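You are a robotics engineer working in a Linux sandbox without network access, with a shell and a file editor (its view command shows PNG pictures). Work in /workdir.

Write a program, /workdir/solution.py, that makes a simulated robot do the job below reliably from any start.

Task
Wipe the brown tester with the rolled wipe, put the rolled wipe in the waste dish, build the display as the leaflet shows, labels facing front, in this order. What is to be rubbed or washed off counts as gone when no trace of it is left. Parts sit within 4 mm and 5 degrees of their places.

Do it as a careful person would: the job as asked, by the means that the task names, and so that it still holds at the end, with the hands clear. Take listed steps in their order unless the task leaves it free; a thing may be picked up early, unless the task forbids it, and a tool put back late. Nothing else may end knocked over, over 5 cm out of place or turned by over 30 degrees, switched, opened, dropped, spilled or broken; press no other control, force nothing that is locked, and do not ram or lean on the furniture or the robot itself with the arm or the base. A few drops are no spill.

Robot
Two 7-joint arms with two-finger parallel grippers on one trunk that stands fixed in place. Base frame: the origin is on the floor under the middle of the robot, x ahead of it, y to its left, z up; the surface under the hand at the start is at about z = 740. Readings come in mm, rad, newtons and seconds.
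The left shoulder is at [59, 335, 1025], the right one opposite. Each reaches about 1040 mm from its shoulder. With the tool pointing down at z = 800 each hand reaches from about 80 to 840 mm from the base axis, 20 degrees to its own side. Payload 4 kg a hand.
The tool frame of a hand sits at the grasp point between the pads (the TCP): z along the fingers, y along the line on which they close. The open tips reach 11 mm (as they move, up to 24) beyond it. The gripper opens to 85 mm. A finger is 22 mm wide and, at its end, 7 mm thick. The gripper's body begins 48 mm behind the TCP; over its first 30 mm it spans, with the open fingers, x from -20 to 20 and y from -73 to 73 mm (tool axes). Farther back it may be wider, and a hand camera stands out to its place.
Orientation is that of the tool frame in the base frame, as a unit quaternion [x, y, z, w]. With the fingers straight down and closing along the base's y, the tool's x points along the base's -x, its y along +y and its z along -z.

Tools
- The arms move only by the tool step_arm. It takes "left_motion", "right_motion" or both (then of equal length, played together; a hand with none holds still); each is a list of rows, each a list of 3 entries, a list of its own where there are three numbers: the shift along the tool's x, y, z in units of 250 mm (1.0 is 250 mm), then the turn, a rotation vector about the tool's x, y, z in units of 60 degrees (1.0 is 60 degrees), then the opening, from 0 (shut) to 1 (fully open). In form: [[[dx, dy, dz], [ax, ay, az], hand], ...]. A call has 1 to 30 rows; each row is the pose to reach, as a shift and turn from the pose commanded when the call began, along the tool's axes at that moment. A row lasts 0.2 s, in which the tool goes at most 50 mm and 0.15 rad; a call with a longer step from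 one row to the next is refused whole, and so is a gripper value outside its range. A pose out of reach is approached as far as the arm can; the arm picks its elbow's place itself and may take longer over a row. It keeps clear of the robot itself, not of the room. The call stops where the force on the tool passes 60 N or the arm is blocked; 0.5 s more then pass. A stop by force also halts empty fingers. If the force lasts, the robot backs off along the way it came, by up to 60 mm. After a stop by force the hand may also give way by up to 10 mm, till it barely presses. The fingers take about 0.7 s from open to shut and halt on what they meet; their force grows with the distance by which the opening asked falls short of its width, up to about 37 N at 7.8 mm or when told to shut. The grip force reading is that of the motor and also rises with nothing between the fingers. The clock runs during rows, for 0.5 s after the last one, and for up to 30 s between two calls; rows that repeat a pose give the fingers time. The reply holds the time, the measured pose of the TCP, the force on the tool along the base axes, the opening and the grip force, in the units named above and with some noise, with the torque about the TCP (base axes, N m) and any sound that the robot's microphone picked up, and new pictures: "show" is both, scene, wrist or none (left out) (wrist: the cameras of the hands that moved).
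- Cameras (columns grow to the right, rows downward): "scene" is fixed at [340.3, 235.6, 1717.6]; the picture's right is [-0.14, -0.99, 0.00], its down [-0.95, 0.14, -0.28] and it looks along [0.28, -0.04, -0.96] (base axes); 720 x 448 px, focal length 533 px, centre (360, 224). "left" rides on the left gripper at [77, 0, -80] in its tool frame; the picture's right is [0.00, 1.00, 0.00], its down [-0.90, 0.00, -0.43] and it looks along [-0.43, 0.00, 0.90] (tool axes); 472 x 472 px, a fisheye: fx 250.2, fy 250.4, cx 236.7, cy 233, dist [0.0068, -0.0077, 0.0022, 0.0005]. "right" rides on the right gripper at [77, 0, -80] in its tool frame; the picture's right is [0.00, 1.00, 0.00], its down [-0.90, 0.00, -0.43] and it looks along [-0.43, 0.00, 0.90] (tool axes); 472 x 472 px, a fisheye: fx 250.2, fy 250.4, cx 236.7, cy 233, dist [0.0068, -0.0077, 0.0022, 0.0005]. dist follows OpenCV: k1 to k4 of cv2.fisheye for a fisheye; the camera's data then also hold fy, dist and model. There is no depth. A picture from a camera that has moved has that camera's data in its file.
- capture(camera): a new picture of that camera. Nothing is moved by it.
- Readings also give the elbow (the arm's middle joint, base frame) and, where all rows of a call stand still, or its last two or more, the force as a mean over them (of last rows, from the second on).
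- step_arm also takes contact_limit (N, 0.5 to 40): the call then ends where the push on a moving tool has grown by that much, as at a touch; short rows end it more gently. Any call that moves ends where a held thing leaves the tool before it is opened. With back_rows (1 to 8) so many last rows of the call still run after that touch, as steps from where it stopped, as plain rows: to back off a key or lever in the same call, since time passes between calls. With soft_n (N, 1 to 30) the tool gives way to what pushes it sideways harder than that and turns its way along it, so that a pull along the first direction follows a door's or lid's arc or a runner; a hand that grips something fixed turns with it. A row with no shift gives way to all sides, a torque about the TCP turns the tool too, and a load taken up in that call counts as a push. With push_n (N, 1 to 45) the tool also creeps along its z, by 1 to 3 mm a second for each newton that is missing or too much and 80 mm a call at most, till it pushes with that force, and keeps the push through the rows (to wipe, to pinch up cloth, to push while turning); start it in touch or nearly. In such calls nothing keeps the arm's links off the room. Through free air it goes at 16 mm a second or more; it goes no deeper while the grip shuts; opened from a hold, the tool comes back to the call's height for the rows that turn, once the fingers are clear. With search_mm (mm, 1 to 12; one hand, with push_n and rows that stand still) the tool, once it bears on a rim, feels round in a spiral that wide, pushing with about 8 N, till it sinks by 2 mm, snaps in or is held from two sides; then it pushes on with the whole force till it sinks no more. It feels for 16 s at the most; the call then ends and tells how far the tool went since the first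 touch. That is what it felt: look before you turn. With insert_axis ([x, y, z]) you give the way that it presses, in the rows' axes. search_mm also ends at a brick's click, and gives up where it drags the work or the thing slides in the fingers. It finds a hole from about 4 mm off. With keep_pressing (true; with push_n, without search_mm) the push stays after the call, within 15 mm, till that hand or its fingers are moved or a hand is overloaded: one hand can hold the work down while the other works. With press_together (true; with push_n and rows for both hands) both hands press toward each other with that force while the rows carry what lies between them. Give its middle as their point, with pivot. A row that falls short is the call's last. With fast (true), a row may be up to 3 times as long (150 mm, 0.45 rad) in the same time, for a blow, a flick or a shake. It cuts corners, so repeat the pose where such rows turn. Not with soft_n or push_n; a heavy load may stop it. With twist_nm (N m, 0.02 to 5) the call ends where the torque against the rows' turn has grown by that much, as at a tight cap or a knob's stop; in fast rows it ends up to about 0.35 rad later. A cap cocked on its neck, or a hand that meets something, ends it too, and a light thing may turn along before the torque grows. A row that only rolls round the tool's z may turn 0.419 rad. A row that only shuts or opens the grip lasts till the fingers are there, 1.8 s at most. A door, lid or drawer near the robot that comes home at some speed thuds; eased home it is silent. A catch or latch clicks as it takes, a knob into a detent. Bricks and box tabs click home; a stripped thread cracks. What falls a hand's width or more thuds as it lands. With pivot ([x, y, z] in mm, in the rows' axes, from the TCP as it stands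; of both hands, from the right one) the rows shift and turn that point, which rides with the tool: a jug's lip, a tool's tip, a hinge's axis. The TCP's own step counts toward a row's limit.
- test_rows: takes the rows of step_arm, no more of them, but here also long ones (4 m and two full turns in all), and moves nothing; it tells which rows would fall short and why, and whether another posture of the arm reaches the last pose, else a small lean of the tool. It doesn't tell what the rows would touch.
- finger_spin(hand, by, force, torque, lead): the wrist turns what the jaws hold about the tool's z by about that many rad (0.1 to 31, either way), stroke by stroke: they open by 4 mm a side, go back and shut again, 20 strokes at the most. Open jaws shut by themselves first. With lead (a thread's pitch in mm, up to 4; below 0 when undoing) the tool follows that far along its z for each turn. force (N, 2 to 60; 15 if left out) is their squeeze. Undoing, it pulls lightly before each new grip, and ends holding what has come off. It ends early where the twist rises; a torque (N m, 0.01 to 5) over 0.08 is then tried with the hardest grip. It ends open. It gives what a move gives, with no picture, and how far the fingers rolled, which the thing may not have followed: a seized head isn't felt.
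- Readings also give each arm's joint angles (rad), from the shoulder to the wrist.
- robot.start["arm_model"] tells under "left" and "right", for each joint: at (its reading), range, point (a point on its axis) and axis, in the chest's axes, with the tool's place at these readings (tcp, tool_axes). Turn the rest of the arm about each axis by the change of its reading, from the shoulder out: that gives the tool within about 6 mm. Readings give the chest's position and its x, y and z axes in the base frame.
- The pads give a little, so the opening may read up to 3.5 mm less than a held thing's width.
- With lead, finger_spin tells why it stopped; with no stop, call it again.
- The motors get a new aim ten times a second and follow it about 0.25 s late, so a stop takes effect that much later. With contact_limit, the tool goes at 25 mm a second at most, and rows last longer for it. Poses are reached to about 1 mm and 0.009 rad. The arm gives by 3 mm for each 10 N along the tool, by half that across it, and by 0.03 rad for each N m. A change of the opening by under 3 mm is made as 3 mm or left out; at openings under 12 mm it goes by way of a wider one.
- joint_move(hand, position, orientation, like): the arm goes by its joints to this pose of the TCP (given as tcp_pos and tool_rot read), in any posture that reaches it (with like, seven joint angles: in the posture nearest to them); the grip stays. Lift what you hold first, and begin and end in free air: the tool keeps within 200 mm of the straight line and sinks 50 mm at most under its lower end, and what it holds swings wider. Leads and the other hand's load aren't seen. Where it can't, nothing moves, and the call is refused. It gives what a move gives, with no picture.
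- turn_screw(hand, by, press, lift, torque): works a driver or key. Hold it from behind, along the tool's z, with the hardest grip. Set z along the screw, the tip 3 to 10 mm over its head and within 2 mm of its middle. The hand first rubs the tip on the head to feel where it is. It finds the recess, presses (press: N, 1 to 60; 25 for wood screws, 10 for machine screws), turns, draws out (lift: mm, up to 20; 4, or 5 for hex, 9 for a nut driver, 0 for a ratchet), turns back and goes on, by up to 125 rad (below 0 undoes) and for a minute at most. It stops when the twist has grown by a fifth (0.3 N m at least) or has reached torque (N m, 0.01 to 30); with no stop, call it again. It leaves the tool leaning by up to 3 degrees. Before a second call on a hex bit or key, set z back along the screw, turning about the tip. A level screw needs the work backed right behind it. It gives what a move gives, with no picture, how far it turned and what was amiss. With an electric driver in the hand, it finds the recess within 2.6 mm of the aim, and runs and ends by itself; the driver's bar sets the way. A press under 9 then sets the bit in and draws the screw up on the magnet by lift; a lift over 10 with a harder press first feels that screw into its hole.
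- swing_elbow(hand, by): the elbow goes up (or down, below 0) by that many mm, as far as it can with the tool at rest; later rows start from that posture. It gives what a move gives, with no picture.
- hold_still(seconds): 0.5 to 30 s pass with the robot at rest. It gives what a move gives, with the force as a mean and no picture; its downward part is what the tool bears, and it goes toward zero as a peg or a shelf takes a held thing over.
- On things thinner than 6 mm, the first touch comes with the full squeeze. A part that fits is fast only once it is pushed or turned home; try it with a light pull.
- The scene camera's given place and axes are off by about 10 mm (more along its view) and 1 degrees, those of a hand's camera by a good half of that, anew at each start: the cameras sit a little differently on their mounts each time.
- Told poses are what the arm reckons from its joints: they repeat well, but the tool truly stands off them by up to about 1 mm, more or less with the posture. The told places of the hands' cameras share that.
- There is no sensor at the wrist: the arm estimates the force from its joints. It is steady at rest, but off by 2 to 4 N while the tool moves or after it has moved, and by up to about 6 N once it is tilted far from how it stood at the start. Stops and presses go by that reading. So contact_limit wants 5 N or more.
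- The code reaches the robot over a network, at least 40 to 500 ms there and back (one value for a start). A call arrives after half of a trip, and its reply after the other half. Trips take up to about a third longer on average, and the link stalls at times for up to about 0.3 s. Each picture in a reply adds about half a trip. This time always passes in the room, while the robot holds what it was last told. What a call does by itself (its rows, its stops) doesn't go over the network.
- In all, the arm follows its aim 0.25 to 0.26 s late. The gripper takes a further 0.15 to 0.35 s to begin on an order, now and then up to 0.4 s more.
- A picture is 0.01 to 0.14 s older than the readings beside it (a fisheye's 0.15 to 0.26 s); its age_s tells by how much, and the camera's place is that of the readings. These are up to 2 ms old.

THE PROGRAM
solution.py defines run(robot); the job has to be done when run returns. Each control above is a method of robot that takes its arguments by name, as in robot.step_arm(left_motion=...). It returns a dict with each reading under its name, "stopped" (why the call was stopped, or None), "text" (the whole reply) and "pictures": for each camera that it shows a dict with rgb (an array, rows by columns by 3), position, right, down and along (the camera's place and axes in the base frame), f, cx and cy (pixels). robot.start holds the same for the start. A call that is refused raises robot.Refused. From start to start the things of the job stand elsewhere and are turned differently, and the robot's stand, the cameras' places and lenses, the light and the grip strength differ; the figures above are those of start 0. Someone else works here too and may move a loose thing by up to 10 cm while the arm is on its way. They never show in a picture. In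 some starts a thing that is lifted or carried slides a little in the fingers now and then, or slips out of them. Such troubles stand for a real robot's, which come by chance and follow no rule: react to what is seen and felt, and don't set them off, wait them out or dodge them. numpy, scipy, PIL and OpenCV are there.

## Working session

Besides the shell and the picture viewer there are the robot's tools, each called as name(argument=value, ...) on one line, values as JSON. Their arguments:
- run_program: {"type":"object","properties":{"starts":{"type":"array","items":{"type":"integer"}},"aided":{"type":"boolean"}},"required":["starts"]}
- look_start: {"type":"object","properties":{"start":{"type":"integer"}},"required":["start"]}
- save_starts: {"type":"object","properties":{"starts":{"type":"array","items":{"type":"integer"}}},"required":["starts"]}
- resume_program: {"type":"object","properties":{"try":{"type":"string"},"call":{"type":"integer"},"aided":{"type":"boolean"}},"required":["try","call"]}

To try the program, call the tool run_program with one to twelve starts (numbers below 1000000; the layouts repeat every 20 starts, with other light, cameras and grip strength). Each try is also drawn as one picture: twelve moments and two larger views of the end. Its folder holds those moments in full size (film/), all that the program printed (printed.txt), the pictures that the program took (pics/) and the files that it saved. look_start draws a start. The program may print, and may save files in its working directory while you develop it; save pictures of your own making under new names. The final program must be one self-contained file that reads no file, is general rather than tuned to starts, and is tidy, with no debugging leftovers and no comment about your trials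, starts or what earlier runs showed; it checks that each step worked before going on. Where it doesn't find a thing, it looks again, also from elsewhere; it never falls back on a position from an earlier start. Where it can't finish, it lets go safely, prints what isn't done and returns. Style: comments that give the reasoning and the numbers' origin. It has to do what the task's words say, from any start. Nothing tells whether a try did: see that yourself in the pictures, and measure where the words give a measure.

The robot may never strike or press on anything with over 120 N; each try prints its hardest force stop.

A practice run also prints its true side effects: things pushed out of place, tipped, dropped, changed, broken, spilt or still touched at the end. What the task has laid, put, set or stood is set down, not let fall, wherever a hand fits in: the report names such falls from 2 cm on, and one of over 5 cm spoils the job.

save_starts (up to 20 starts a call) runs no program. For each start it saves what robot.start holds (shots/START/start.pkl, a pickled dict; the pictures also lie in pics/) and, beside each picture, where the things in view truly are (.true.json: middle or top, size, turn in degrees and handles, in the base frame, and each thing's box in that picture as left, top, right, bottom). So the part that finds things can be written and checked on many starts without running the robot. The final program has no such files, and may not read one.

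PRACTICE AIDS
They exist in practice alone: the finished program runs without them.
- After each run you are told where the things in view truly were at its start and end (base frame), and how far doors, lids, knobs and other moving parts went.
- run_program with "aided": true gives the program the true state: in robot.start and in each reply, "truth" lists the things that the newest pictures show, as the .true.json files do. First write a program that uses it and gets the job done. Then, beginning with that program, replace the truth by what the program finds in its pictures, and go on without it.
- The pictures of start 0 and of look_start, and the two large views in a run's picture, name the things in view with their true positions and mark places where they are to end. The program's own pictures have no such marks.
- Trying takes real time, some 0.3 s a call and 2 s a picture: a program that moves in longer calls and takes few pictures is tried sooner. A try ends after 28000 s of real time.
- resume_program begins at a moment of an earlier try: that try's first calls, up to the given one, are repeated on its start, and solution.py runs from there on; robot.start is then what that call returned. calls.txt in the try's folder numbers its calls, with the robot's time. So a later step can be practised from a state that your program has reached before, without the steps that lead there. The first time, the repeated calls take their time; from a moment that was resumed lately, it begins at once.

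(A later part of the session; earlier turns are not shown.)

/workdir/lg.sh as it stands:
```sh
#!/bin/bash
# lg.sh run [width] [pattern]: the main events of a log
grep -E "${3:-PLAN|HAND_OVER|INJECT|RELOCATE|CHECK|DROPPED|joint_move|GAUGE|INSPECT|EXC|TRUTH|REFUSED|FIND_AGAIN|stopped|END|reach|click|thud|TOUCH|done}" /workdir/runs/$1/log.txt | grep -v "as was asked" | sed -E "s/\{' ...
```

```bash
cd /workdir && cat src/d_motion.py
```

```text
# ---------------------------------------------------------------------------
# Motion. Link lengths, shoulders and joint limits are those of arm_model.
# ---------------------------------------------------------------------------

UPPER_ARM, FOREARM, HAND_LENGTH = 420.8, 314.4, 309.5
FULL_STRETCH = UPPER_ARM + FOREARM - 6
JOINT_LIMITS = np.array([3.054, 2.199, 3.054, 2.53, 3.054, 2.042, 3.054])
CAMERA_AT = np.array([77.0, 0, -80])
DOWN = np.diag([1.0, -1, -1])  # fingers down, camera on the +x side
STRIP_X = 510  # on the strip of table between its edge and the base
# The table, the leaflet, which leans away from x = 835 on, and the robot's own chest.
ROOM = [box((460, 1300), 1000, (0, TABLE)), box((830, 900), 1000, (0, 790)), box((890, 1300), 1000, (0, 950)),
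        box(100, 400, (0, 1100))]


class Trouble(Exception):
    """A step went wrong in a way that another try may mend."""


class NoWay(Trouble):
    """No free way leads an arm to a pose."""

    def __init__(self, arm, point):
        super().__init__(f"the {arm.name} arm has no free way to {point.round()}")
        self.arm = arm


class Moved(Trouble):
    """A thing is not where it was."""

    def __init__(self, thing, words="is not where it was"):
        super().__init__(f"the {thing.name} {words}")
        self.thing = thing


class Dropped(Moved):
    """A thing has slipped out of the fingers."""


class NoGrip(Moved):
    """No grip gets at a thing as it now is."""

    def __init__(self, thing):
        super().__init__(thing, "can't be gripped")


class Thing:
    """Something on the table. `spread` is how freely it stands (see Fit)."""

    def __init__(self, name, shape, pose, spread, views=()):
        self.name, self.shape, self.pose, self.spread = name, shape, pose, spread
        self.views = list(views)  # the pictures that show it where it now is
        self.least_support = 0.32  # one close picture gives 0.4 to 0.8 on the thing, under 0.3 beside it
        self.facing = 0  # for a tester: the evidence that its label is on its -y side
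        self.colours = None  # a plate's, or those of a tester's body and of its cap

    @property
    def has_fallen(self):
        return self.pose.tilt > 10


class Arm:
    """One arm. All poses are in a frame common to both: as told, plus `bias`."""

    def __init__(self, name, readings):
        self.name, self.side = name, 1 if name == "left" else -1
        self.shoulder = np.array([60, 335.4 * self.side, 1024.7])
        self.bias = np.zeros(3)
        self.load = self.hold = self.grip = None  # the thing in the fingers, its pose in tool axes, the grip
        self.read(readings)
        self.aim, self.opening = self.pose, 85

    def read(self, reply):
        def own(reading):
            return np.array(reply[f"{self.name}_{reading}"], float)

        self.pose = Pose(own("tcp_pos") + self.bias, Rotation.from_quat(own("tool_rot")).as_matrix())
        self.joints, self.elbow, self.gap = own("joint angles"), own("elbow"), float(own("opening"))
        self.force = own("ft_force")
        if self.load:
            self.load.pose = self.pose * self.hold

    def motion(self, offsets):
        """Rows for step_arm, in its units of 250 mm, 60 degrees and the full opening."""
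        return {f"{self.name}_motion": [[(d[:3] / 250).tolist(), (d[3:] / np.radians(60)).tolist(),
                                         float(self.opening / 85)] for d in offsets]}

    def solids(self):
        """The hand with the wrist, the forearm and the upper arm."""
        found = [(self.pose, hand_boxes(self.gap) + WRIST_BOXES)]
        for end in (self.pose.at((0, 0, -HAND_LENGTH)), self.shoulder):
            along = Rotation.align_vectors([end - self.elbow], [Z])[0].as_matrix()
            found.append((Pose(self.elbow, along), [box(55, 55, (-50, np.linalg.norm(end - self.elbow) + 45))]))
        return found

    def body(self):
        """The hand and its load, as solids in tool axes."""
        if self.load:
            return [(Pose(), hand_boxes(self.gap) + WRIST_BOXES), (self.hold, self.load.shape.boxes)]
        return [(Pose(), hand_boxes(self.opening) + WRIST_BOXES)]

    def outward(self, point):
        return unit((point - self.shoulder) * FLAT)

    def leaning(self, point, camera_turn, lean):
        """Fingers down at a point, with the wrist leaning back toward the shoulder."""
        outward = self.outward(point)
        return turn(np.cross(outward, Z), lean) @ turn(Z, azimuth(outward) + camera_turn) @ DOWN

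    def resting(self, x, outward, z):
        """An easy pose on the arm's own side."""
        point = np.array([x, outward * self.side, z], float)
        return Pose(point, self.leaning(point, 60 * self.side, 0))

    def stretch(self, pose):
        return np.linalg.norm(pose.p - HAND_LENGTH * pose.R[:, 2] - self.shoulder)

    def within_reach(self, pose):
        """The pose, leaned back about its TCP as far as the arm's length asks."""
        for _ in range(30):
            excess = self.stretch(pose) - FULL_STRETCH
            if excess < 0.3:
                break
            pose = pose.turned(turn(unit(np.cross(self.shoulder - pose.p, pose.R[:, 2])), excess / 5.4))
        return pose

    def links(self, poses, swivel=33):
        """The axes of upper arm and forearm for each pose. The robot holds its elbow about 33 degrees outward."""
        reach = np.array([pose.at((0, 0, -HAND_LENGTH)) for pose in poses]) - self.shoulder
        length, ahead = np.linalg.norm(reach, axis=1, keepdims=True), unit(reach)
        up = unit(Z - ahead[:, 2:] * ahead)
        out = np.cos(np.radians(swivel)) * up + self.side * np.sin(np.radians(swivel)) * np.cross(up, ahead)
        cosine = np.minimum((UPPER_ARM ** 2 - FOREARM ** 2 + length ** 2) / (2 * length * UPPER_ARM), 0.9999)
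        upper = cosine * ahead + np.sqrt(1 - cosine ** 2) * out
        fore = unit(reach - UPPER_ARM * upper)
        hinge = unit(np.cross(upper, fore))
        return [np.stack([np.cross(hinge, link), hinge, link], 2) for link in (upper, fore)]

    def postures(self, poses):
        """Joint angles for each pose: shoulder and wrist are both z-y-z Euler joints."""
        def euler(M):
            return [np.arctan2(M[:, 1, 2], M[:, 0, 2]), np.arccos(np.clip(M[:, 2, 2], -1, 1)),
                    np.arctan2(M[:, 2, 1], -M[:, 2, 0])]

        upper, fore = self.links(poses)
        elbow = np.arccos((upper[:, :, 2] * fore[:, :, 2]).sum(1))
        wrist = fore.transpose(0, 2, 1) @ np.array([pose.R for pose in poses]) * (-1, -1, 1)
        angles = np.stack([*euler(upper), elbow, *euler(wrist)], 1)
        return angles * ((-1, 1, 1, 1, 1, 1, 1) if self.side > 0 else (1, 1, -1, 1, -1, 1, -1))

    def strain(self, poses, onward=False):
        """0 for an easy pose, growing toward the joints' ends, infinite beyond them.

        With `onward` the poses are a way that starts from the joints as they stand. A way
        may come nearer to the ends than a planned pose, so that such a pose can be reached.
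        """
        angles = self.postures(poses)
        if onward:
            angles = np.unwrap(np.vstack([self.joints, angles]), axis=0)[1:]
        room = np.column_stack([JOINT_LIMITS[3:] - np.abs(angles[:, 3:]), np.abs(angles[:, 5])])
        stretch = np.array([self.stretch(pose) for pose in poses])
        cost = (np.maximum(1 - room / (0.4, 0.8, 0.3, 0.9, 0.7), 0) ** 2).sum(1)
        cost += np.maximum(1 - (FULL_STRETCH - stretch) / 30, 0) ** 2
        least = np.array([0.06, 0.25, 0.08, 0.25, 0.18]) * (0.6 if onward else 1)
        return np.where((room > least).all(1) & (stretch < FULL_STRETCH + 0.5), cost, np.inf)


def straight(start, end, step=25, angle=0.14):
    """Rows from one pose to another; a row may go 50 mm and 0.15 rad at most."""
    d = start.offset(end)
    count = int(max(np.linalg.norm(d[:3]) / step, np.linalg.norm(d[3:]) / angle)) + 1
    return [start.toward(end, (k + 1) / count) for k in range(count)]


def chain(poses, step=25):
    return [row for a, b in zip(poses, poses[1:]) for row in straight(a, b, step)]


def lean_and_yaw(R):
    """Splits an orientation into the lean from straight down and the turn about the fingers."""
    lean = unit(np.cross(R[:, 2], Z)) * np.arccos(np.clip(-R[2, 2], -1, 1))
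    return lean, azimuth((spin(lean).T @ R)[:, 0])


def righting(pose, about):
    """Rows that turn a leaning tool about a point until its fingers are down."""
    return chain([pose.turned(spin(-lean_and_yaw(pose.R)[0] * k), about) for k in np.linspace(0, 1, 5)])


def length(points):
    """The distances along a line of points."""
    return np.r_[0, np.cumsum(np.linalg.norm(np.diff(points, axis=0), axis=1) + 1e-6)]


def tracks(arm, start, goal):
    """Ways across, seen from above: straight, or along a lane near the robot.

    A load stays well over the table. Only a short tester, which can keep low all the way, may go along the strip.
    """
    (xa, ya, _), (xb, yb, _) = start.p, goal.p
    lanes = (585, 500, 420) if not arm.load else (600, 578, STRIP_X) if arm.load.shape is SHORT else (600,)
    spans = [np.interp(span, (0, 1), (ya, yb)) for span in ((0, 1), (0.25, 1), (0.5, 1), (0, 0.5))]
    return [[(xa, ya), (xb, yb)]] + [[(xa, ya), (x, y1), (x, y2), (xb, yb)] for x in lanes for y1, y2 in spans]


def crossing(arm, start, goal, corners, upright=False):
    """Rows along some corners, in which the tool turns evenly from the start's orientation to the goal's.

    To keep a load `upright`, the tool's lean turns along with it.
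    """
    (lean_a, yaw_a), (lean_b, yaw_b) = lean_and_yaw(start.R), lean_and_yaw(goal.R)
    # The last joint can't pass the place where the camera faces the shoulder.
    roll = np.degrees(arm.joints[6] - arm.postures([goal])[0, 6]) * arm.side
    sweep = roll + wrap(yaw_b - yaw_a - roll)
    change = lean_b @ turn(Z, upright * sweep) - lean_a
    turning_rows, along = (abs(sweep) + np.degrees(np.linalg.norm(change))) / 7.5, length(corners)
    shares = np.linspace(0, 1, int(max(along[-1] / 25, turning_rows)) + 2)
    points = np.transpose([np.interp(shares * along[-1], along, column) for column in np.transpose(corners)])
    return [Pose(point, spin(turn(Z, upright * sweep * k) @ (lean_a + change * k)) @ turn(Z, yaw_a + sweep * k) @ DOWN)
            for point, k in zip(points, shares)]


class Mover:
    """Moves the arms among the things that are known so far."""

    def __init__(self, robot):
        self.robot = robot
        self.left, self.right = self.arms = Arm("left", robot.start), Arm("right", robot.start)
        self.things, self.room = {}, ROOM

    def other(self, arm):
        return self.right if arm is self.left else self.left

    def holder(self, thing):
        return next((arm for arm in self.arms if arm.load is thing), None)

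    def solids(self, arm=None, skip=()):
        """The things, and the arm other than `arm`, as solids."""
        found = [(thing.pose, thing.shape.boxes) for thing in self.things.values() if thing not in skip]
        return found + self.other(arm).solids() if arm else found

    def gaps(self, arm, poses):
        return clearance(poses, arm.body(), [(Pose(), self.room), *self.solids(arm, [arm.load])])

    def call(self, control, **arguments):
        reply = getattr(self.robot, control)(**arguments)
        for arm in self.arms:
            arm.read(reply)
        for arm in self.arms:
            if arm.load and arm.gap < arm.grip.width / 2:
                thing, arm.load = arm.load, None
                self.halt()
                raise Dropped(thing)
        return reply

    def halt(self):
        """Any stop makes both arms take their measured pose as the commanded one."""
        for arm in self.arms:
            arm.aim = arm.pose

    def play(self, paths, **options):
        """Plays rows of poses, one list for each arm. Returns whether a touch ended them."""
        count = max(map(len, paths.values()))
        paths = {arm: path + path[-1:] * (count - len(path)) for arm, path in paths.items()}
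        done = 0
        while done < count:
            offsets = {arm: np.array([arm.aim.offset(row) for row in path[done:done + 30]])
                       for arm, path in paths.items()}
            # A call's turn is kept under half a circle, where a rotation vector would flip.
            size = min(np.cumprod(np.linalg.norm(d[:, 3:], axis=1) < 2.9).sum() for d in offsets.values())
            motions = {key: rows for arm in paths for key, rows in arm.motion(offsets[arm][:size]).items()}
            reply = self.call("step_arm", **motions, **options)
            done += size
            short = [arm for arm, path in paths.items()
                     if (np.abs(path[done - 1].offset(arm.pose)) > (8, 8, 8, 0.1, 0.1, 0.1)).any()]
            for arm, path in paths.items():
                arm.aim = arm.pose if arm in short else path[done - 1]
            if reply["stopped"]:
                self.halt()
                if "as was asked" in reply["stopped"]:
                    return True
                if "left the tool" in reply["stopped"]:
                    self.call("hold_still", seconds=1.5)  # the fingers shut, which tells who lost the thing
                raise Trouble(reply["stopped"])
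            if short:
                raise NoWay(short[0], paths[short[0]][-1].p)
        return False

    def move(self, arm, pose, step=25, **options):
        return self.play({arm: straight(arm.aim, pose, step) + [pose]}, **options)

    def set_opening(self, arm, opening):
        arm.opening = opening
        self.play({arm: [arm.aim]})

    def settle(self, arm, pose, step=25):
        """Goes to a pose and works off most of the mm or so by which the arm misses it."""
        for _ in range(3):
            self.move(arm, pose, step)
            if np.linalg.norm(arm.pose.at([0, 0, 60]) - pose.at([0, 0, 60])) < 0.6:
                break
            arm.aim = arm.aim.toward(arm.pose, 0.6)

    def lift(self, arm, rise, way=Z):
        rows = straight(arm.aim, arm.aim + rise * way, 15)
        self.play({arm: chain([arm.aim, *map(arm.within_reach, rows)])})

    def lack(self, arm, rows, goal):
        """By what share each row lacks room: 25 mm, or 20 with a tester, which is to keep low and slides by 7 at most.

        Near its two ends a way may be as tight as they are.
        """
        room = 20 if arm.load and isinstance(arm.load.shape, Oval) else 25
        from_ends = np.array([[row.p - end.p for end in (arm.aim, goal)] for row in rows])
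        from_ends = np.linalg.norm(from_ends, axis=2) * (np.linalg.norm(from_ends * FLAT, axis=2) > 1)
        wanted = np.minimum((self.gaps(arm, [arm.aim, goal]) + 0.12 * from_ends).min(1), room)
        return np.maximum(wanted - self.gaps(arm, rows), 0) / np.maximum(wanted, 4)

    def low_ways(self, arm, goal):
        """Ways that keep a load as low as there is room, safest first: the nearer the table's edge, the lower."""
        low, high = sorted((arm.aim.p[2], goal.p[2]))
        levels, ways = np.arange(low, high + 210, 10)[::-1], []
        for track, upright in itertools.product(tracks(arm, arm.aim, goal), (True, False)):
            rows = crossing(arm, arm.aim, goal, np.insert(track, 2, 0, axis=1), upright)
            grid = [arm.within_reach(row + level * Z) for level in levels for row in rows]
            free = (self.lack(arm, grid, goal) < 0.05).reshape(len(levels), -1)
            heights = levels[np.maximum(free.cumprod(0).sum(0) - 1, 0)]
            heights[[0, -1]] = np.maximum(heights[[0, -1]], (arm.aim.p[2], goal.p[2]))
            rows = [row + height * Z for row, height in zip(rows, ndimage.maximum_filter1d(heights, 3))]
            points = np.array([(row * arm.hold).p for row in (arm.aim, *rows, goal)])
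            risk = np.abs(points[1:, 2] - TABLE) ** 3 / np.maximum(points[1:, 0] - 440, 30) ** 2
            ways.append((risk @ np.diff(length(points)) * (1 if upright else 1.5), rows))
        return [rows for _, rows in sorted(ways, key=lambda way: way[0])]

    def ways(self, arm, goal):
        """Ways to a goal, best first: low ones with a load; then straight; then up, across and down."""
        start = arm.aim
        if arm.load and arm.load.shape is not WIPE and np.linalg.norm(goal.p - start.p) > 60:
            yield from self.low_ways(arm, goal)
        plans = [np.insert(track, 2, max(start.p[2], goal.p[2]) + rise, axis=1)
                 for rise in (0, 25, 50, 80, 115, 155, 200) for track in tracks(arm, start, goal)]
        for plan in [[start.p, goal.p], *sorted(plans, key=lambda plan: length([start.p, *plan, goal.p])[-1])]:
            yield crossing(arm, start, goal, plan)

    def route(self, arm, goal):
        """The first way that has room enough and is easy on the joints, or else the least bad."""
        best, least = None, np.inf
        for rank, across in enumerate(self.ways(arm, goal)):
            rows = chain([arm.within_reach(row) for row in [arm.aim, *chain([arm.aim, *across, goal], 26)]], 45)
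            strain = arm.strain(rows, onward=True)
            strain = strain[np.isfinite(strain).argmax():]
            if np.isfinite(strain).all():
                lack = self.lack(arm, rows, goal).max()
                cost = lack + 0.25 * (strain.max() - strain[[0, -1]].max()) + 0.005 * rank
                if lack < 0.5 and cost < least:
                    best, least = rows, cost
            if least < 0.1 + 0.005 * (rank + 1):
                break
        if best is None:
            raise NoWay(arm, goal.p)
        return best

    def travel(self, arm, goal):
        if (np.abs(arm.aim.offset(goal)) < (4, 4, 4, 0.05, 0.05, 0.05)).all():
            self.move(arm, goal)
            return
        if arm.joints[5] < 0:  # `postures` doesn't hold for a wrist that is bent backward
            rows = righting(arm.aim, (arm.load or arm).pose.p)
            if clearance(rows, arm.body(), self.other(arm).solids()).min() < 15:
                self.park(self.other(arm))
            self.play({arm: rows})
        self.play({arm: self.route(arm, goal) + [goal]})

    def lean_into(self, arm, goal, about):
        """Comes to a pose with the fingers down first, and then leaning about a point.

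        With the elbow at its highest the wrist simply bends backward. From any
        other place the elbow would swing far out and end at its joints' limits.
        """
        rows = righting(goal, about)[::-1]
        self.travel(arm, rows[0])
        if len(rows) > 6:
            self.call("swing_elbow", hand=arm.name, by=300)
        self.play({arm: chain([*rows, goal])})

    def go_by_joints(self, arm, pose):
        """To a pose in free air, in the usual posture."""
        with contextlib.suppress(self.robot.Refused):
            self.call("joint_move", hand=arm.name, position=(pose.p - arm.bias).tolist(),
                      orientation=Rotation.from_matrix(pose.R).as_quat().tolist(),
                      like=arm.postures([pose])[0].tolist())
            arm.aim = pose

    def park(self, arm):
        """Out of the other arm's way, high over the table's front corner. Only the wipe is taken along."""
        if arm.load and arm.load.shape is not WIPE:
            return
        pose = arm.resting(560 if arm.load else 450, 520, 1010)
        if np.linalg.norm(arm.aim.p - pose.p) > 30:
            self.travel(arm, pose)
        # The elbow drifts from move to move; here there is room to bring it back.
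        if not arm.load and np.abs(arm.joints - arm.postures([pose])[0]).max() > 0.4:
            self.go_by_joints(arm, pose)

    def unwind(self, arm):
        """Frees an arm that finds no way on. At z = 1130 a swinging load clears all that is on the table."""
        pose = arm.resting(520, 300, 1130)
        with contextlib.suppress(NoWay):
            self.park(self.other(arm))
        rows = [arm.within_reach(row) for row in straight(arm.aim, arm.aim + (pose.p[2] - arm.aim.p[2]) * Z)]
        if self.gaps(arm, rows).min() > min(self.gaps(arm, [arm.aim])[0] - 2, 8):
            with contextlib.suppress(NoWay):
                self.play({arm: chain([arm.aim, *rows])})
        if arm.pose.p[2] > pose.p[2] - 60:
            self.go_by_joints(arm, pose)
```

```bash
cd /workdir && cat src/f_job.py
```

```text
# ---------------------------------------------------------------------------
# Grips.
# ---------------------------------------------------------------------------

PINCH = np.array([0, 0, 12.0])  # the middle of the pads, in tool axes
FINGERTIP = np.array([-11, 0, 24.0])  # the corner of the shut fingers that faces away from the camera


def tool_axes(yaw, tilt):
    """Fingers down, then tilted about the line on which they close."""
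    return turn(Z, yaw) @ DOWN @ turn(Y, tilt)


class Grip:
    """The tool's pose in a thing's axes, the width gripped and the opening to come in with.

    The hand comes from the thing's top or, `end_on`, along its own fingers.
    `wobble` is how far the thing can tip toward a finger, and `rock` how far
    the shutting fingers rock it about its lower edge. `hold` is its pose in them.
    """

    def __init__(self, point, R, width, play, cost=0, on_tool=PINCH, end_on=False, wobble=0.3, rock=0):
        self.hold, self.width, self.opening = Pose(point - R @ on_tool, R).inverse(), width, width + play
        self.pose = Pose(R=turn(X, rock)) * self.hold.inverse()
        self.cost, self.back, self.wobble = cost, -R[:, 2] if end_on else Z, wobble
        self.boxes = hand_boxes(self.opening) + WRIST_BOXES

    def backed(self, distance):
        return self.pose + distance * self.back


def grips_for(shape):
    """Plates are taken by their faces, testers from above, and the wipe by a pinch of its top."""
    tilts = (0, 12, -12, 24, -24, 36, -36)
    if shape is WIPE:
        return [Grip(np.array([x, 0, 7]), tool_axes(yaw, tilt), 3, 35, (tilt / 35) ** 2, FINGERTIP)
                for x, yaw in ((-10, 0), (10, 180)) for tilt in (30, 42, 54)]
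    if isinstance(shape, Plate):
        spots = {CHEEK: [(28, 92)], HEADER: [(x, 86) for x in (0, 25, -25, 50, -50)],
                 RAIL: [(x, 31) for x in (0, 25, -25)]}[shape]
        rocks = (0, 7) if shape is HEADER else (0,)  # leaning away in its holder, it may be just out of reach
        return [Grip(np.array([x, 0, z]), tool_axes(yaw, tilt), shape.thickness, 9.5 + 4 * rock,
                     (x / 60) ** 2 + (tilt / 35) ** 2 + rock / 2, rock=rock)
                for x, z in spots for yaw in (0, 180) for tilt in tilts for rock in rocks]
    z = {TALL: 131, SHORT: 95}[shape]  # where the sides are parallel
    grips = [Grip(z * Z, tool_axes(yaw, tilt), shape.width(z, yaw), play, cost + (tilt / 35) ** 2)
             for yaw, play, cost in ((0, 18, 0.3), (90, 16, 0), (180, 18, 0.3), (270, 16, 0)) for tilt in tilts]
    # Aslant across its middle, a lying tester can be stood up by one hand.
    return grips + [Grip(68 * Z, tool_axes(yaw, tilt), shape.width(72, yaw), 20, (tilt / 35) ** 2, end_on=True)
                    for yaw in (90, 270) for tilt in (45, -45, 58, -58)]


def loose_grips(shape):
    """Grips from all sides, for a thing that has fallen or is passed from hand to hand."""
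    if isinstance(shape, Oval):
        return [Grip(z * Z, tool_axes(yaw, side * tilt), shape.width(z, yaw), play, end_on=True,
                     cost=((z - 55) / 50) ** 2 + 2 * np.sin(np.radians(2 * yaw)) ** 2 + 20 / play)
                for z in (25, 45, 70, shape.height - 15) for yaw in np.arange(0, 360, 22.5)
                for side in (1, -1) for tilt in (50, 70, 90, 110, 130) for play in (20, 8)]
    grips, middle = [], shape.face.mean(0)
    for point, tilt in itertools.product(shape.face[::5], range(0, 360, 30)):
        pair = [Grip(point, tool_axes(yaw, sign * tilt), shape.thickness, 14, np.linalg.norm(point - middle) / 60,
                     end_on=True) for yaw, sign in ((0, 1), (180, -1))]
        if clearance([pair[0].pose], [(Pose(), pair[0].boxes)], [(Pose(), shape.boxes)])[0] > 5:
            grips += pair
    # Lying flat, a plate is taken from edge to edge where it is narrow, with the fingertips as deep as it is thick.
    width, places = {CHEEK: (45, (-40,)), RAIL: (32, (0, 35, -35, 70, -70)), HEADER: (0, ())}[shape]
    for x, side, yaw, tilt, spare in itertools.product(places, (90, -90), (0, 180), (0, 20, -20), (0.3, 1.5)):
        grips.append(Grip(np.array([x, 0, width / 2]), turn(X, side) @ tool_axes(yaw, tilt), width, 12,
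                          abs(x) / 70 + abs(tilt) / 20 + spare, end_on=True, wobble=2,
                          on_tool=np.array([0, 0, finger_length(width) + 11 * np.tan(np.radians(abs(tilt)))
                                            + spare - shape.thickness / 2])))
    return grips


def fit_beside(grips, others):
    """What it costs to take a thing by each grip with other hands on it. Hands meet best at a right angle."""
    hands = [(other.pose, other.boxes) for other in others]
    costs = np.zeros(len(grips))
    for k, grip in enumerate(grips):
        angles = np.degrees([np.arccos(np.clip(grip.pose.R[:, 2] @ other.pose.R[:, 2], -1, 1)) for other in others])
        gap = clearance([grip.pose, grip.backed(30), grip.backed(60)], [(Pose(), grip.boxes)], hands, 20).min()
        costs[k] = (((angles - 90) / 40) ** 2).sum() + 3 * (1 - gap / 20) ** 2 if gap > 5 else np.inf
    return costs


# ---------------------------------------------------------------------------
# Picking and placing.
# ---------------------------------------------------------------------------

EDGE_ON = (0.3, 2, 0.3, 2, 0.1, 2)  # seen from the hand above it, a plate shows only how it stands sideways


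class Builder(Finder):
    """Carries things from where they are to where they belong."""

    def __init__(self, robot):
        super().__init__(robot)
        self.doubts = []  # what was done but didn't pass its check
        self.failed = []  # tool poses at which a pick went wrong

    def insist(self, step, *arguments):
        """Runs a step, and again after whatever went wrong in it has been looked into."""
        trouble = None
        for _ in range(8):
            try:
                if trouble:
                    self.recover(trouble)
                return step(*arguments)
            except (Trouble, self.robot.Refused) as new_trouble:
                trouble = new_trouble
        raise Trouble(str(trouble))

    def recover(self, trouble):
        """Gets the hands out of contact, and finds what has gone missing."""
        if isinstance(trouble, Dropped):
            thing = trouble.thing
            thing.pose, thing.views = standing(*thing.pose.p[:2], TRAY, thing.pose.yaw), []
        for arm in self.arms:
            gaps = self.gaps(arm, [arm.aim, arm.aim + 40 * Z])
            emptied = not arm.load and arm.gap < 5
            if emptied or gaps[0] < min(gaps[1], 12):
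                self.lift(arm, 40)
            if emptied:  # only now, or the opening fingers would push what lies under them
                self.set_opening(arm, 30)
        if isinstance(trouble, NoWay):
            self.unwind(trouble.arm)
        if isinstance(trouble, NoGrip) and trouble.thing.has_fallen:
            self.make_room(trouble.thing)
        if isinstance(trouble, Moved) and not self.holder(trouble.thing):
            self.find_again(trouble.thing)

    def make_room(self, thing):
        """Takes away a tester that stands close to a fallen thing, or else drags that thing into the open."""
        def gap(tester, pose):
            return clearance([pose], [(Pose(), tester.shape.boxes)], [(thing.pose, thing.shape.boxes)], 80)[0]

        for tester in map(self.things.get, POCKETS):
            stops = [stop for stop in self.stops(tester) if gap(tester, stop.pose) > 70]
            if gap(tester, tester.pose) < 45 and stops and not tester.has_fallen and not self.is_seated(tester):
                return self.carry(tester, stops)
        self.drag(thing)

    def way_out(self, thing):
        """Shifts along a free way that makes a fallen thing easier to grip; short, as the tray may be pushed along."""
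        grips, options = loose_grips(thing.shape), []
        for bearing, distance in itertools.product(range(0, 360, 30), (30, 50)):
            shifts = np.linspace(0, distance, 6)[:, None] * turn(Z, bearing)[:, 0]
            poses = [thing.pose + shift for shift in shifts]
            gaps = clearance(poses, [(Pose(), thing.shape.boxes)], self.solids(skip=[thing]))
            x = poses[-1].at(thing.shape.boxes[0].mean(0))[0]
            if gaps.min() > min(gaps[0], 4) - 4 and x > STRIP_X - 15:
                cost = min(self.grip_costs(arm, thing, Seat(poses[-1]), grips).min() for arm in self.arms)
                options.append((min(cost, 20) + distance / 50 - gaps[-1] / 10 + abs(x - 620) / 100, shifts))
        if not options:
            raise Trouble(f"the {thing.name} is hemmed in")
        return min(options, key=lambda option: option[0])[1]

    def drag(self, thing):
        """Slides a fallen thing with the shut fingertips pressed on its middle."""
        shifts, middle, options = self.way_out(thing), thing.pose.at(thing.shape.boxes[0].mean(0)), []
        for arm, camera_turn, lean in itertools.product(self.arms, range(0, 360, 30), (0, 15, 30)):
            R = arm.leaning(middle, camera_turn, lean)
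            tool = Pose(middle - finger_length(0) * R[:, 2], R)
            rows = [tool + shift + rise * Z for shift in shifts for rise in (12, 70)]
            gap = clearance(rows, [(Pose(), hand_boxes(0) + WRIST_BOXES)], self.solids(skip=[thing]), 20).min()
            if gap > 3 and not arm.load and np.isfinite(arm.strain(rows)).all():
                options.append((arm.strain(rows).max() + lean / 30 + 3 * (1 - gap / 20) ** 2, arm, tool))
        if not options:
            raise Trouble(f"no hand gets at the {thing.name}")
        _, arm, tool = min(options, key=lambda option: option[0])
        self.park(self.other(arm))
        arm.opening = 0
        self.travel(arm, tool + 70 * Z)
        if self.move(arm, tool + -5 * Z, 8, contact_limit=7):
            self.move(arm, arm.aim + shifts[-1] + -1.5 * Z, 6)
            thing.pose += shifts[-1]
        self.lift(arm, 60)

    def grip_costs(self, arm, thing, seat, grips):
        """How awkward each grip is with the thing at that seat; infinite where it won't do."""
        tools = [seat.pose * grip.pose for grip in grips]
        costs = np.maximum(arm.strain(tools), arm.strain([tool + seat.hover for tool in tools]))
        costs += [grip.cost / 2 if tool.R[2, 2] < -0.4 else np.inf for grip, tool in zip(grips, tools)]
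        solids = [(Pose(), self.room), *self.solids(skip=[thing, arm.load, self.other(arm).load])]
        for k in np.isfinite(costs).nonzero()[0]:
            gap = clearance([tools[k], seat.pose * grips[k].backed(25)], [(Pose(), grips[k].boxes)], solids, 14).min()
            costs[k] += 3 * (1 - gap / 14) ** 2 if gap > 1.5 else np.inf
        return costs

    def pick_costs(self, arm, thing, grips):
        """The same where the thing now is, with a surcharge on grips like those that have failed."""
        costs = self.grip_costs(arm, thing, Seat(thing.pose), grips)
        for tool in self.failed:
            offsets = np.array([tool.offset(thing.pose * grip.pose) for grip in grips]) / np.repeat((15, 0.3), 3)
            costs += 2 * np.exp(-(offsets ** 2).sum(1))
        return costs

    def stops(self, thing):
        """Free places to stand a tester: the strip of table before the base, and the testers' first places."""
        if not isinstance(thing.shape, Oval):
            return []
        middle = self.things["base"].pose.p[1]
        points = [(STRIP_X, middle + shift, TABLE) for shift in (0, 70, -70)] + self.homes
        poses = [standing(*point, yaw) for point in points for yaw in range(0, 360, 30)]
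        gaps = clearance(poses, [(Pose(), thing.shape.boxes)], self.solids(skip=[thing]))
        return [Seat(pose) for pose, gap in zip(poses, gaps) if gap > 10]

    def plan(self, thing, seats):
        """The arm, the grip and the seat for the next carry of a thing toward one of some seats.

        Where no grip serves at both ends, a tester is first stood elsewhere to be gripped
        anew. Failing that, the thing is taken any way, to be handed over; then there is no seat.
        """
        grips, arms = grips_for(thing.shape), [arm for arm in self.arms if not arm.load]

        def costs_at(seat):
            return np.array([self.grip_costs(arm, thing, seat, grips) for arm in arms])

        here, there = np.array([self.pick_costs(arm, thing, grips) for arm in arms]), list(map(costs_at, seats))
        options = [((here + costs).min() + np.linalg.norm(seat.pose.p - thing.pose.p) / 500, here + costs, grips, seat)
                   for costs, seat in zip(there, seats)]
        if min(option[0] for option in options) > 4 and np.isfinite(here).any():
            for stop in self.stops(thing):
                between = costs_at(stop)
                cost = (here + between).min() + (between + np.min(there, 0)).min() + 3
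                options.append((cost, here + between, grips, stop))
        if min(option[0] for option in options) > (7 if thing.has_fallen else 12) and len(arms) == 2:
            loose = loose_grips(thing.shape)
            costs = np.array([self.pick_costs(arm, thing, loose) for arm in arms])
            options.append((costs.min() + 6, costs, loose, None))
        cost, costs, grips, seat = min(options, key=lambda option: option[0])
        if np.isinf(cost):
            raise NoGrip(thing)
        arm, grip = np.unravel_index(costs.argmin(), costs.shape)
        return arms[arm], grips[grip], seat

    def sighted(self, arm, thing):
        """Whether the arm's own camera finds the thing before its fingers."""
        slotted = isinstance(thing.shape, Plate) and thing.spread is SLOTTED
        if slotted:
            thing.views = []  # it may rock in its holder
        return self.refit(thing, [self.snap(arm)], EDGE_ON if slotted else None)

    def grasp(self, arm, thing, grip):
        """Looks from 60 mm off and again before the fingers shut, in case the thing was moved."""
        arm.opening, start = grip.opening, arm.within_reach(thing.pose * grip.backed(60))
        self.travel(arm, start)
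        if (self.sighted(arm, thing) and not self.move(arm, thing.pose * grip.pose, 20, contact_limit=12)
                and self.sighted(arm, thing)):
            self.settle(arm, thing.pose * grip.pose)
            self.set_opening(arm, 0)
            if max(grip.width - 4.5, grip.width / 2) < arm.gap < grip.width + 3:  # the pads give by up to 3.5 mm
                arm.load, arm.hold, arm.grip = thing, grip.hold, grip
                return
            self.set_opening(arm, grip.opening)
        self.move(arm, start, 15)
        raise Moved(thing)

    def pick(self, arm, thing, grip, rise):
        self.park(self.other(arm))
        self.failed.append(thing.pose * grip.pose)
        self.grasp(arm, thing, grip)
        self.failed.pop()
        way = Z if thing.has_fallen else thing.pose.R[:, 2]  # a plate leans in its holder
        self.move(arm, arm.within_reach(arm.aim + rise * way), rise / 3.5)

    def release(self, arm, opening=None):
        way, arm.load = arm.load.pose.R @ arm.grip.back, None
        self.set_opening(arm, opening or arm.grip.opening)
        self.lift(arm, 60, way)

    def meeting(self, giver, grip):
        """Where to hold a load for the other hand's grip, and its cost: the hands form a V over the table."""
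        taker, held = self.other(giver), giver.hold.inverse()
        a, b = held.R[:, 2], grip.pose.R[:, 2]
        down, across = unit(a + b), unit(b - a) * giver.side
        level = np.array([np.cross(down, across), across, -down])
        turns = [turn(Z, yaw) @ turn(Y, pitch) @ turn(X, roll) @ level for yaw, pitch, roll in
                 itertools.product(range(-40, 41, 20), (0, -25, -50), (0, 20, -20))]
        points = itertools.product((520, 580), (-60, 60, 180), (920, 980, 1040))
        poses = [Pose(point - R @ (held.p + grip.pose.p) / 2, R) for point in points for R in turns]
        costs = np.array([(pose.p[2] - TABLE) / 300 for pose in poses])
        for arm, tool in ((giver, held), (taker, grip.pose), (taker, grip.backed(60))):
            costs += arm.strain([pose * tool for pose in poses])
        body = [(Pose(), giver.load.shape.boxes), (held, giver.grip.boxes), (grip.backed(30), grip.boxes)]
        gaps = clearance(poses, body, [(Pose(), self.room), *self.solids(skip=[giver.load])], 50)
        costs += np.where(gaps > 25, 1 - gaps / 50, np.inf)
        return costs.min(), poses[costs.argmin()]

    def hand_over(self, giver, seats):
        """Passes a load to the other hand: to a grip that serves, or else to one that leaves room for such a grip."""
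        thing, taker = giver.load, self.other(giver)
        grips = grips_for(thing.shape)
        serving = {arm: np.min([self.grip_costs(arm, thing, seat, grips) for seat in seats], 0) for arm in self.arms}
        costs = serving[taker] + fit_beside(grips, [giver.grip])
        if np.isinf(costs.min()):
            grips, last = loose_grips(thing.shape), grips[serving[giver].argmin()]
            costs = fit_beside(grips, [giver.grip, last]) + [grip.cost + 9 * (grip.wobble > 1) for grip in grips]
        choices = [(*self.meeting(giver, grips[k]), k) for k in np.argsort(costs)[:12]]
        cost, pose, k = min(choices, key=lambda choice: choice[0] + costs[choice[2]])
        if taker.load or np.isinf(cost + costs[k]):
            raise Trouble(f"the {thing.name} can't be handed over")
        self.park(taker)
        self.travel(giver, pose * giver.hold.inverse())
        thing.spread = LYING
        self.measure_hold(giver)
        self.grasp(taker, thing, grips[k])
        self.release(giver)
        self.park(giver)

    def anchored(self, view):
        """The view, shifted by the mm or so that it takes to agree with the base's known place."""
        base = self.things["base"]
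        fit = Fit(BASE, base.pose, [view], (2, 2, 1, 0.2, 0.2, 0.2), self.solids(skip=[base]))
        if fit.count > 80 and fit.support > 0.32:
            view.told = base.pose * fit.pose.inverse() * view.told
        elif fit.count > 200 and fit.support < base.least_support:
            raise Moved(base)
        return view

    def side_view(self, arm, thing):
        """A plate is seen by its face, a tester from the front; both from a little to the arm's own side."""
        if isinstance(thing.shape, Oval):
            points = thing.shape.skin[::6, ::12].reshape(-1, 3)
            return self.look(arm, thing, thing.pose.at(points), 180 - 45 * arm.side, 30, 270)
        normal = thing.pose.R[:, 1] * -np.sign(thing.pose.R[:, 1] @ (1, -arm.side, 0))
        swing, elevation = (20, 35) if thing.shape is CHEEK else (-20, 22)
        points = thing.shape.edges[0]
        return self.look(arm, thing, thing.pose.at(points), azimuth(normal) + swing * arm.side, elevation, 260)

    def two_views(self, arm, thing):
        """Pictures of a thing that is in or under a hand: one of each hand, if the other one gets there."""
        views, thing.views = [], []
        with contextlib.suppress(NoWay):
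            views.append(self.side_view(self.other(arm), thing))
        return [self.anchored(view) for view in [*views, self.snap(arm)]]

    def gauge(self, arm, views):
        """The load's pose as the pictures show it. Between the pads it can swing, and slide by their length."""
        thing, wobble, closing = arm.load, arm.grip.wobble, np.abs(arm.hold.R[1])  # the fingers' line, in its axes
        # A plate lies flat against the pads, so its yaw is the tool's; a tester can roll between them.
        turning = wobble, wobble, 2.5 if isinstance(thing.shape, Oval) else 0.04
        spread = *(4 - 3.3 * closing), *(turning + 4 * closing)
        solids, pinch, line, fits = self.solids(skip=[thing]), arm.pose.at(PINCH), arm.pose.R[:, 1], []
        downhill = line[2] * line - Z
        for slide, swing in itertools.product(range(-7, 29, 7), range(-12, 13, 6)):
            guess = (thing.pose + slide * downhill).turned(turn(line, swing), pinch)
            fit = Fit(thing.shape, guess, views, spread, solids, pivot=guess.local(pinch))
            fits.append((fit.support - 0.004 * (abs(slide) + abs(swing)), fit))  # in doubt it has stayed put
        _, fit = max(fits, key=lambda entry: entry[0])
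        if fit.support < thing.least_support or fit.count < 20:
            thing.least_support *= 0.8
            raise Trouble(f"the {thing.name} is not seen well in the fingers")
        return fit.pose

    def measure_hold(self, arm):
        views = self.two_views(arm, arm.load)
        arm.load.pose, arm.load.views = self.gauge(arm, views), views
        arm.hold = arm.pose.inverse() * arm.load.pose

    def place(self, arm, seat):
        """Measures how the load sits in the fingers and lowers it into its seat by touch."""
        thing = arm.load

        def tool(*shift):
            return seat.pose * Pose(shift) * arm.hold.inverse()

        for x, y in ((0, 0), (0, 0), (1, 0.5), (-1, -0.5), (-1, 0.5), (1, -0.5), (2, 0), (-2, 0), (0, 1.5), (0, -1.5)):
            self.travel(arm, arm.within_reach(tool(0, 0, 0) + seat.hover))
            self.measure_hold(arm)
            for rim, below in zip(seat.rims, (*seat.rims[1:], -12)):
                self.settle(arm, tool(x, y, rim + 4), 10)
                if self.move(arm, tool(x, y, below + 4), 8, contact_limit=8):
                    break
            if thing.shape in (HEADER, RAIL):
                self.measure_hold(arm)  # caught at one end, it swings in the fingers without being felt
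            if thing.pose.p[2] < seat.pose.p[2] + 3.5 and thing.pose.tilt < 4:
                thing.spread = SLOTTED if isinstance(thing.shape, Plate) else STANDING
                return self.release(arm)
            self.move(arm, arm.aim + (seat.pose.p[2] + seat.rims[0] + 12 - thing.pose.p[2]) * Z, 10)
        raise Trouble(f"the {thing.name} won't go in")

    def seat_for(self, arm, seats):
        """The best seat for a load as it is held, or else a stop, or else none."""
        for choices in (seats, self.stops(arm.load)):
            costs = [self.grip_costs(arm, arm.load, seat, [arm.grip])[0] for seat in choices]
            if np.isfinite(costs).any():
                return choices[np.argmin(costs)]

    def carry(self, thing, seats):
        """Brings a thing to one of some seats. It is looked at once it stands."""
        for other in [arm.load for arm in self.arms if arm.load not in (None, thing) and arm.load.shape in TINTS]:
            self.carry(other, self.stops(other))
        for _ in range(6):
            arm = self.holder(thing)
            if arm:
                seat = self.seat_for(arm, seats)
            else:
                arm, grip, seat = self.plan(thing, seats)
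                self.pick(arm, thing, grip, 45 if thing.shape not in TINTS or thing.has_fallen else 18)
            if not seat:
                self.hand_over(arm, seats + self.stops(thing))
                continue
            self.place(arm, seat)
            lean = 0.2 if thing.shape is RAIL else 3  # too low for its lean to show; the notches keep it upright
            if not self.refit(thing, self.two_views(arm, thing), (3, 3, 3, lean, 3, 3) if seat.rims[0] else STANDING):
                raise Moved(thing)
            if seat in seats:
                return
        raise Trouble(f"the {thing.name} doesn't get to its place")

    def is_seated(self, thing, mm=4, degrees=5):
        goal, middle = self.things["base"].pose * SEATS[thing.name].pose, np.mean(thing.shape.boxes, (0, 1))
        return (np.linalg.norm(thing.pose.at(middle) - goal.at(middle)) < mm
                and np.degrees(np.linalg.norm(goal.offset(thing.pose)[3:])) < degrees)

    def install(self, name):
        """Brings a part to its place in the display, and sets it again if it doesn't sit well."""
        thing, base = self.things[name], self.things["base"]
        for earlier in list(SEATS)[:list(SEATS).index(name)]:
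            if self.things[earlier].has_fallen and not self.holder(thing):  # upset by a part that fell
                self.install(earlier)
        # The pictures tell a place to about 1 mm and 1.5 degrees, so at first less is allowed than the task does.
        for limits in ((3.4, 3.2), (4, 4), (4, 5)):
            if name in MARKS and not thing.facing and (thing.has_fallen or self.holder(thing)):
                self.carry(thing, self.stops(thing))
            if name in MARKS and not self.holder(thing):
                self.settle_label(thing)
            self.carry(thing, [SEATS[name].on(base.pose)])
            base.least_support = 0  # from now on the parts hide and shade too much of it to tell that it has moved
            if self.is_seated(thing, *limits):
                return
        self.doubts.append(f"the {name} may not sit in its place")

    def review(self):
        """A last look at the whole display, from both sides."""
        parts, views = [self.things[name] for name in SEATS], []
        points = np.array([part.pose.at(np.mean(part.shape.boxes, (0, 1))) for part in parts])
        for arm in self.arms:
            self.park(self.other(arm))
            views += [self.anchored(self.look(arm, None, points, 180 - swing * arm.side, elevation, 300))
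                      for swing, elevation in ((50, 35), (15, 50))]
        for part in parts:
            part.views = []
            if not self.refit(part, views, STANDING) or not self.is_seated(part):
                self.doubts.append(f"the {part.name} may not sit in its place")

    def let_go(self):
        """Sets down whatever is held and takes the hands away."""
        for arm in self.arms:
            with contextlib.suppress(Trouble, self.robot.Refused):
                if arm.load and self.stops(arm.load):
                    self.carry(arm.load, self.stops(arm.load))
            with contextlib.suppress(Trouble, self.robot.Refused):
                if arm.load:
                    self.move(arm, arm.aim + (TABLE - arm.load.pose.p[2]) * Z, contact_limit=8)
                    self.release(arm)
        for arm in self.arms:
            with contextlib.suppress(Trouble, self.robot.Refused):
                self.park(arm)
```

```bash
cd /workdir && ./lg.sh 038_start108 190 | sed -n '/DISH_IS_FILLED/,$p' | head -70; ls runs/038_start108
```

```text
#167 DISH_IS_FILLED CHECK False
#167 DISCARD_WIPE done
#170 TRUTH brown tester [484.0, 68.0, 787.0] -49.0 -> [483.0, 68.0, 813.0] -49.0 tilt 52
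#171 TRUTH brown tester [483.0, 68.0, 813.0] -49.0 -> [511.0, 95.0, 832.0] -54.0 tilt 3
#172 TRUTH brown tester [511.0, 95.0, 832.0] -54.0 -> [556.0, -194.0, 822.0] -88.0 tilt 0
#177 GAUGE brown pic 41 sup 0.71 slide [ 4. -0.1 4.7 -4.6 -0.6 4.8]
#178 TRUTH brown tester [557.0, -194.0, 822.0] -88.0 -> [560.0, -194.0, 804.0] -89.0 tilt 0
#180 TRUTH brown tester [560.0, -195.0, 804.0] -89.0 -> [560.0, -195.0, 801.0] -89.0 tilt 0
#185 PUT_ASIDE done
#185 PLAN first cheek left tilt 12 width 6 -> (624.3 -88.4 749.3 y0.0 t0.0)
#187 pick/park joint_move R0 [ 450. -520. 1010.3] o74.3 F[-1.2 -0.7 0.8] q[-1.1 0.5 -1. 1.6 0.5 1.3 -1.5] 
#200 GAUGE first cheek pic 47 sup 0.67 slide [ 3.2 -0.8 -4.2 0. -3.6 0. ]
#209 INSPECT first cheek True off [ 0.2 0.5 0.1 0.1 0.1 -0. ]
#209 INSTALL first cheek done
#209 PLAN second cheek left tilt 0 width 6 -> (624.3 127.6 749.3 y0.0 t0.0)
#223 GAUGE second cheek pic 53 sup 0.68 slide [ 1.8 -0.6 1.1 0.1 0.1 0. ]
#231 INSPECT second cheek True off [ 0.1 -0.1 -0. 0.1 0.1 -0. ]
#231 INSTALL second cheek done
#231 PLAN header left tilt 12 width 4 -> (676.3 19.6 838.5 y-90.0 t0.0)
#239 TRUTH header card [724.0, 334.0, 805.0] -86.0 -> [722.0, 336.0, 830.0] -86.0 tilt 3
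#240 TRUTH header card [722.0, 336.0, 830.0] -86.0 -> [677.0, 22.0, 922.0] -90.0 tilt 0
#245 GAUGE header pic 59 sup 0.72 slide [ 6.9 -1. -18.4 -0.1 0. -0. ]
#246 TRUTH header card [677.0, 22.0, 922.0] -90.0 -> [677.0, 20.0, 926.0] -90.0 tilt 0
#248 TRUTH header card [677.0, 19.0, 927.0] -90.0 -> [678.0, 19.0, 910.0] -90.0 tilt 0
#250 TRUTH header card [678.0, 19.0, 910.0] -90.0 -> [677.0, 20.0, 901.0] -90.0 tilt 2
#253 GAUGE header pic 61 sup 0.74 slide [ 6.2 -1.3 -18.2 -0.9 1.7 -0.2]
#254 TRUTH header card [677.0, 21.0, 901.0] -90.0 -> [677.0, 20.0, 935.0] -90.0 tilt 2
#255 TRUTH header card [677.0, 20.0, 935.0] -90.0 -> [677.0, 20.0, 941.0] -90.0 tilt 1
#258 GAUGE header pic 63 sup 0.83 slide [ 6.5 -1.2 -18.7 -1.2 1.7 -0.3]
#259 TRUTH header card [677.0, 20.0, 942.0] -90.0 -> [677.0, 19.0, 927.0] -90.0 tilt 1
#261 TRUTH header card [676.0, 19.0, 927.0] -90.0 -> [677.0, 15.0, 915.0] -90.0 tilt 5
#268 GAUGE header pic 65 sup 0.83 slide [ 7.6 -1.1 -18.1 -1.2 -3.3 -0.3]
#269 TRUTH header card [676.0, 17.0, 914.0] -90.0 -> [676.0, 17.0, 935.0] -90.0 tilt 4
#270 TRUTH header card [676.0, 17.0, 935.0] -90.0 -> [675.0, 21.0, 943.0] -90.0 tilt 2
#273 GAUGE header pic 67 sup 0.84 slide [ 7.9 -1.2 -18.5 -1.2 -3.3 -0.4]
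#274 TRUTH header card [675.0, 21.0, 943.0] -90.0 -> [676.0, 20.0, 924.0] -90.0 tilt 3
#277 TRUTH header card [677.0, 19.0, 924.0] -90.0 -> [677.0, 18.0, 908.0] -90.0 tilt 2
#281 TRUTH header card [677.0, 18.0, 908.0] -90.0 -> [677.0, 17.0, 904.0] -90.0 tilt 1
#284 GAUGE header pic 69 sup 0.83 slide [ 6.8 -1.2 -20.6 -1.3 -3.3 -0.4]
#285 TRUTH header card [676.0, 17.0, 905.0] -90.0 -> [675.0, 17.0, 933.0] -90.0 tilt 1
#286 TRUTH header card [675.0, 17.0, 933.0] -90.0 -> [675.0, 20.0, 941.0] -90.0 tilt 1
#289 GAUGE header pic 71 sup 0.85 slide [ 7.2 -0.9 -21.2 -1.2 -3.3 -0.4]
#290 TRUTH header card [675.0, 20.0, 941.0] -90.0 -> [675.0, 21.0, 927.0] -90.0 tilt 1
#292 TRUTH header card [676.0, 20.0, 928.0] -90.0 -> [676.0, 21.0, 910.0] -90.0 tilt 1
#294 TRUTH header card [676.0, 20.0, 910.0] -90.0 -> [676.0, 19.0, 904.0] -90.0 tilt 1
#297 GAUGE header pic 73 sup 0.82 slide [ 7. -0.8 -20.9 -1.3 -3.5 -0.4]
#298 TRUTH header card [676.0, 20.0, 905.0] -90.0 -> [675.0, 20.0, 934.0] -90.0 tilt 1
#299 TRUTH header card [675.0, 20.0, 934.0] -90.0 -> [675.0, 20.0, 942.0] -90.0 tilt 1
#302 GAUGE header pic 75 sup 0.85 slide [ 7.5 -0.9 -21. -1.2 -3.5 -0.4]
#303 TRUTH header card [675.0, 20.0, 942.0] -90.0 -> [676.0, 21.0, 927.0] -90.0 tilt 1
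#306 TRUTH header card [676.0, 21.0, 927.0] -90.0 -> [677.0, 20.0, 911.0] -90.0 tilt 1
#308 TRUTH header card [677.0, 20.0, 910.0] -90.0 -> [677.0, 20.0, 905.0] -90.0 tilt 1
#311 GAUGE header pic 77 sup 0.80 slide [ 7. -1. -20.7 -1.1 -3.5 -0.4]
#312 TRUTH header card [677.0, 20.0, 905.0] -90.0 -> [676.0, 20.0, 935.0] -90.0 tilt 1
#313 TRUTH header card [676.0, 20.0, 935.0] -90.0 -> [677.0, 20.0, 942.0] -90.0 tilt 1
#316 GAUGE header pic 79 sup 0.86 slide [ 7.3 -1.1 -20.9 -1.1 -3.5 -0.4]
#317 TRUTH header card [677.0, 20.0, 942.0] -90.0 -> [676.0, 19.0, 928.0] -90.0 tilt 1
#320 TRUTH header card [675.0, 18.0, 927.0] -89.0 -> [676.0, 19.0, 910.0] -90.0 tilt 1
#322 TRUTH header card [676.0, 19.0, 910.0] -90.0 -> [676.0, 18.0, 904.0] -90.0 tilt 1
#325 GAUGE header pic 81 sup 0.82 slide [ 7. -1.2 -20.8 -1.4 -3.5 -0.4]
#326 TRUTH header card [676.0, 18.0, 905.0] -90.0 -> [675.0, 19.0, 935.0] -90.0 tilt 1
#327 TRUTH header card [675.0, 19.0, 935.0] -90.0 -> [676.0, 20.0, 941.0] -90.0 tilt 1
#330 GAUGE header pic 83 sup 0.85 slide [ 7.4 -0.8 -21. -1.3 -3.6 -0.4]
#331 TRUTH header card [676.0, 20.0, 942.0] -90.0 -> [676.0, 18.0, 927.0] -90.0 tilt 1
#334 TRUTH header card [676.0, 17.0, 928.0] -90.0 -> [676.0, 18.0, 910.0] -90.0 tilt 1
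#336 TRUTH header card [676.0, 18.0, 911.0] -90.0 -> [676.0, 17.0, 904.0] -90.0 tilt 1
#339 GAUGE header pic 85 sup 0.82 slide [ 7.2 -0.9 -20.7 -1.3 -3.7 -0.4]
#340 TRUTH header card [676.0, 17.0, 904.0] -90.0 -> [676.0, 17.0, 934.0] -90.0 tilt 1
#341 TRUTH header card [676.0, 17.0, 934.0] -90.0 -> [675.0, 20.0, 942.0] -90.0 tilt 1
#344 GAUGE header pic 87 sup 0.85 slide [ 7.2 -0.9 -20.8 -1.2 -3.6 -0.3]
calls.txt
film
film.png
log.txt
pics
pics.pkl
printed.txt
solution.py
```

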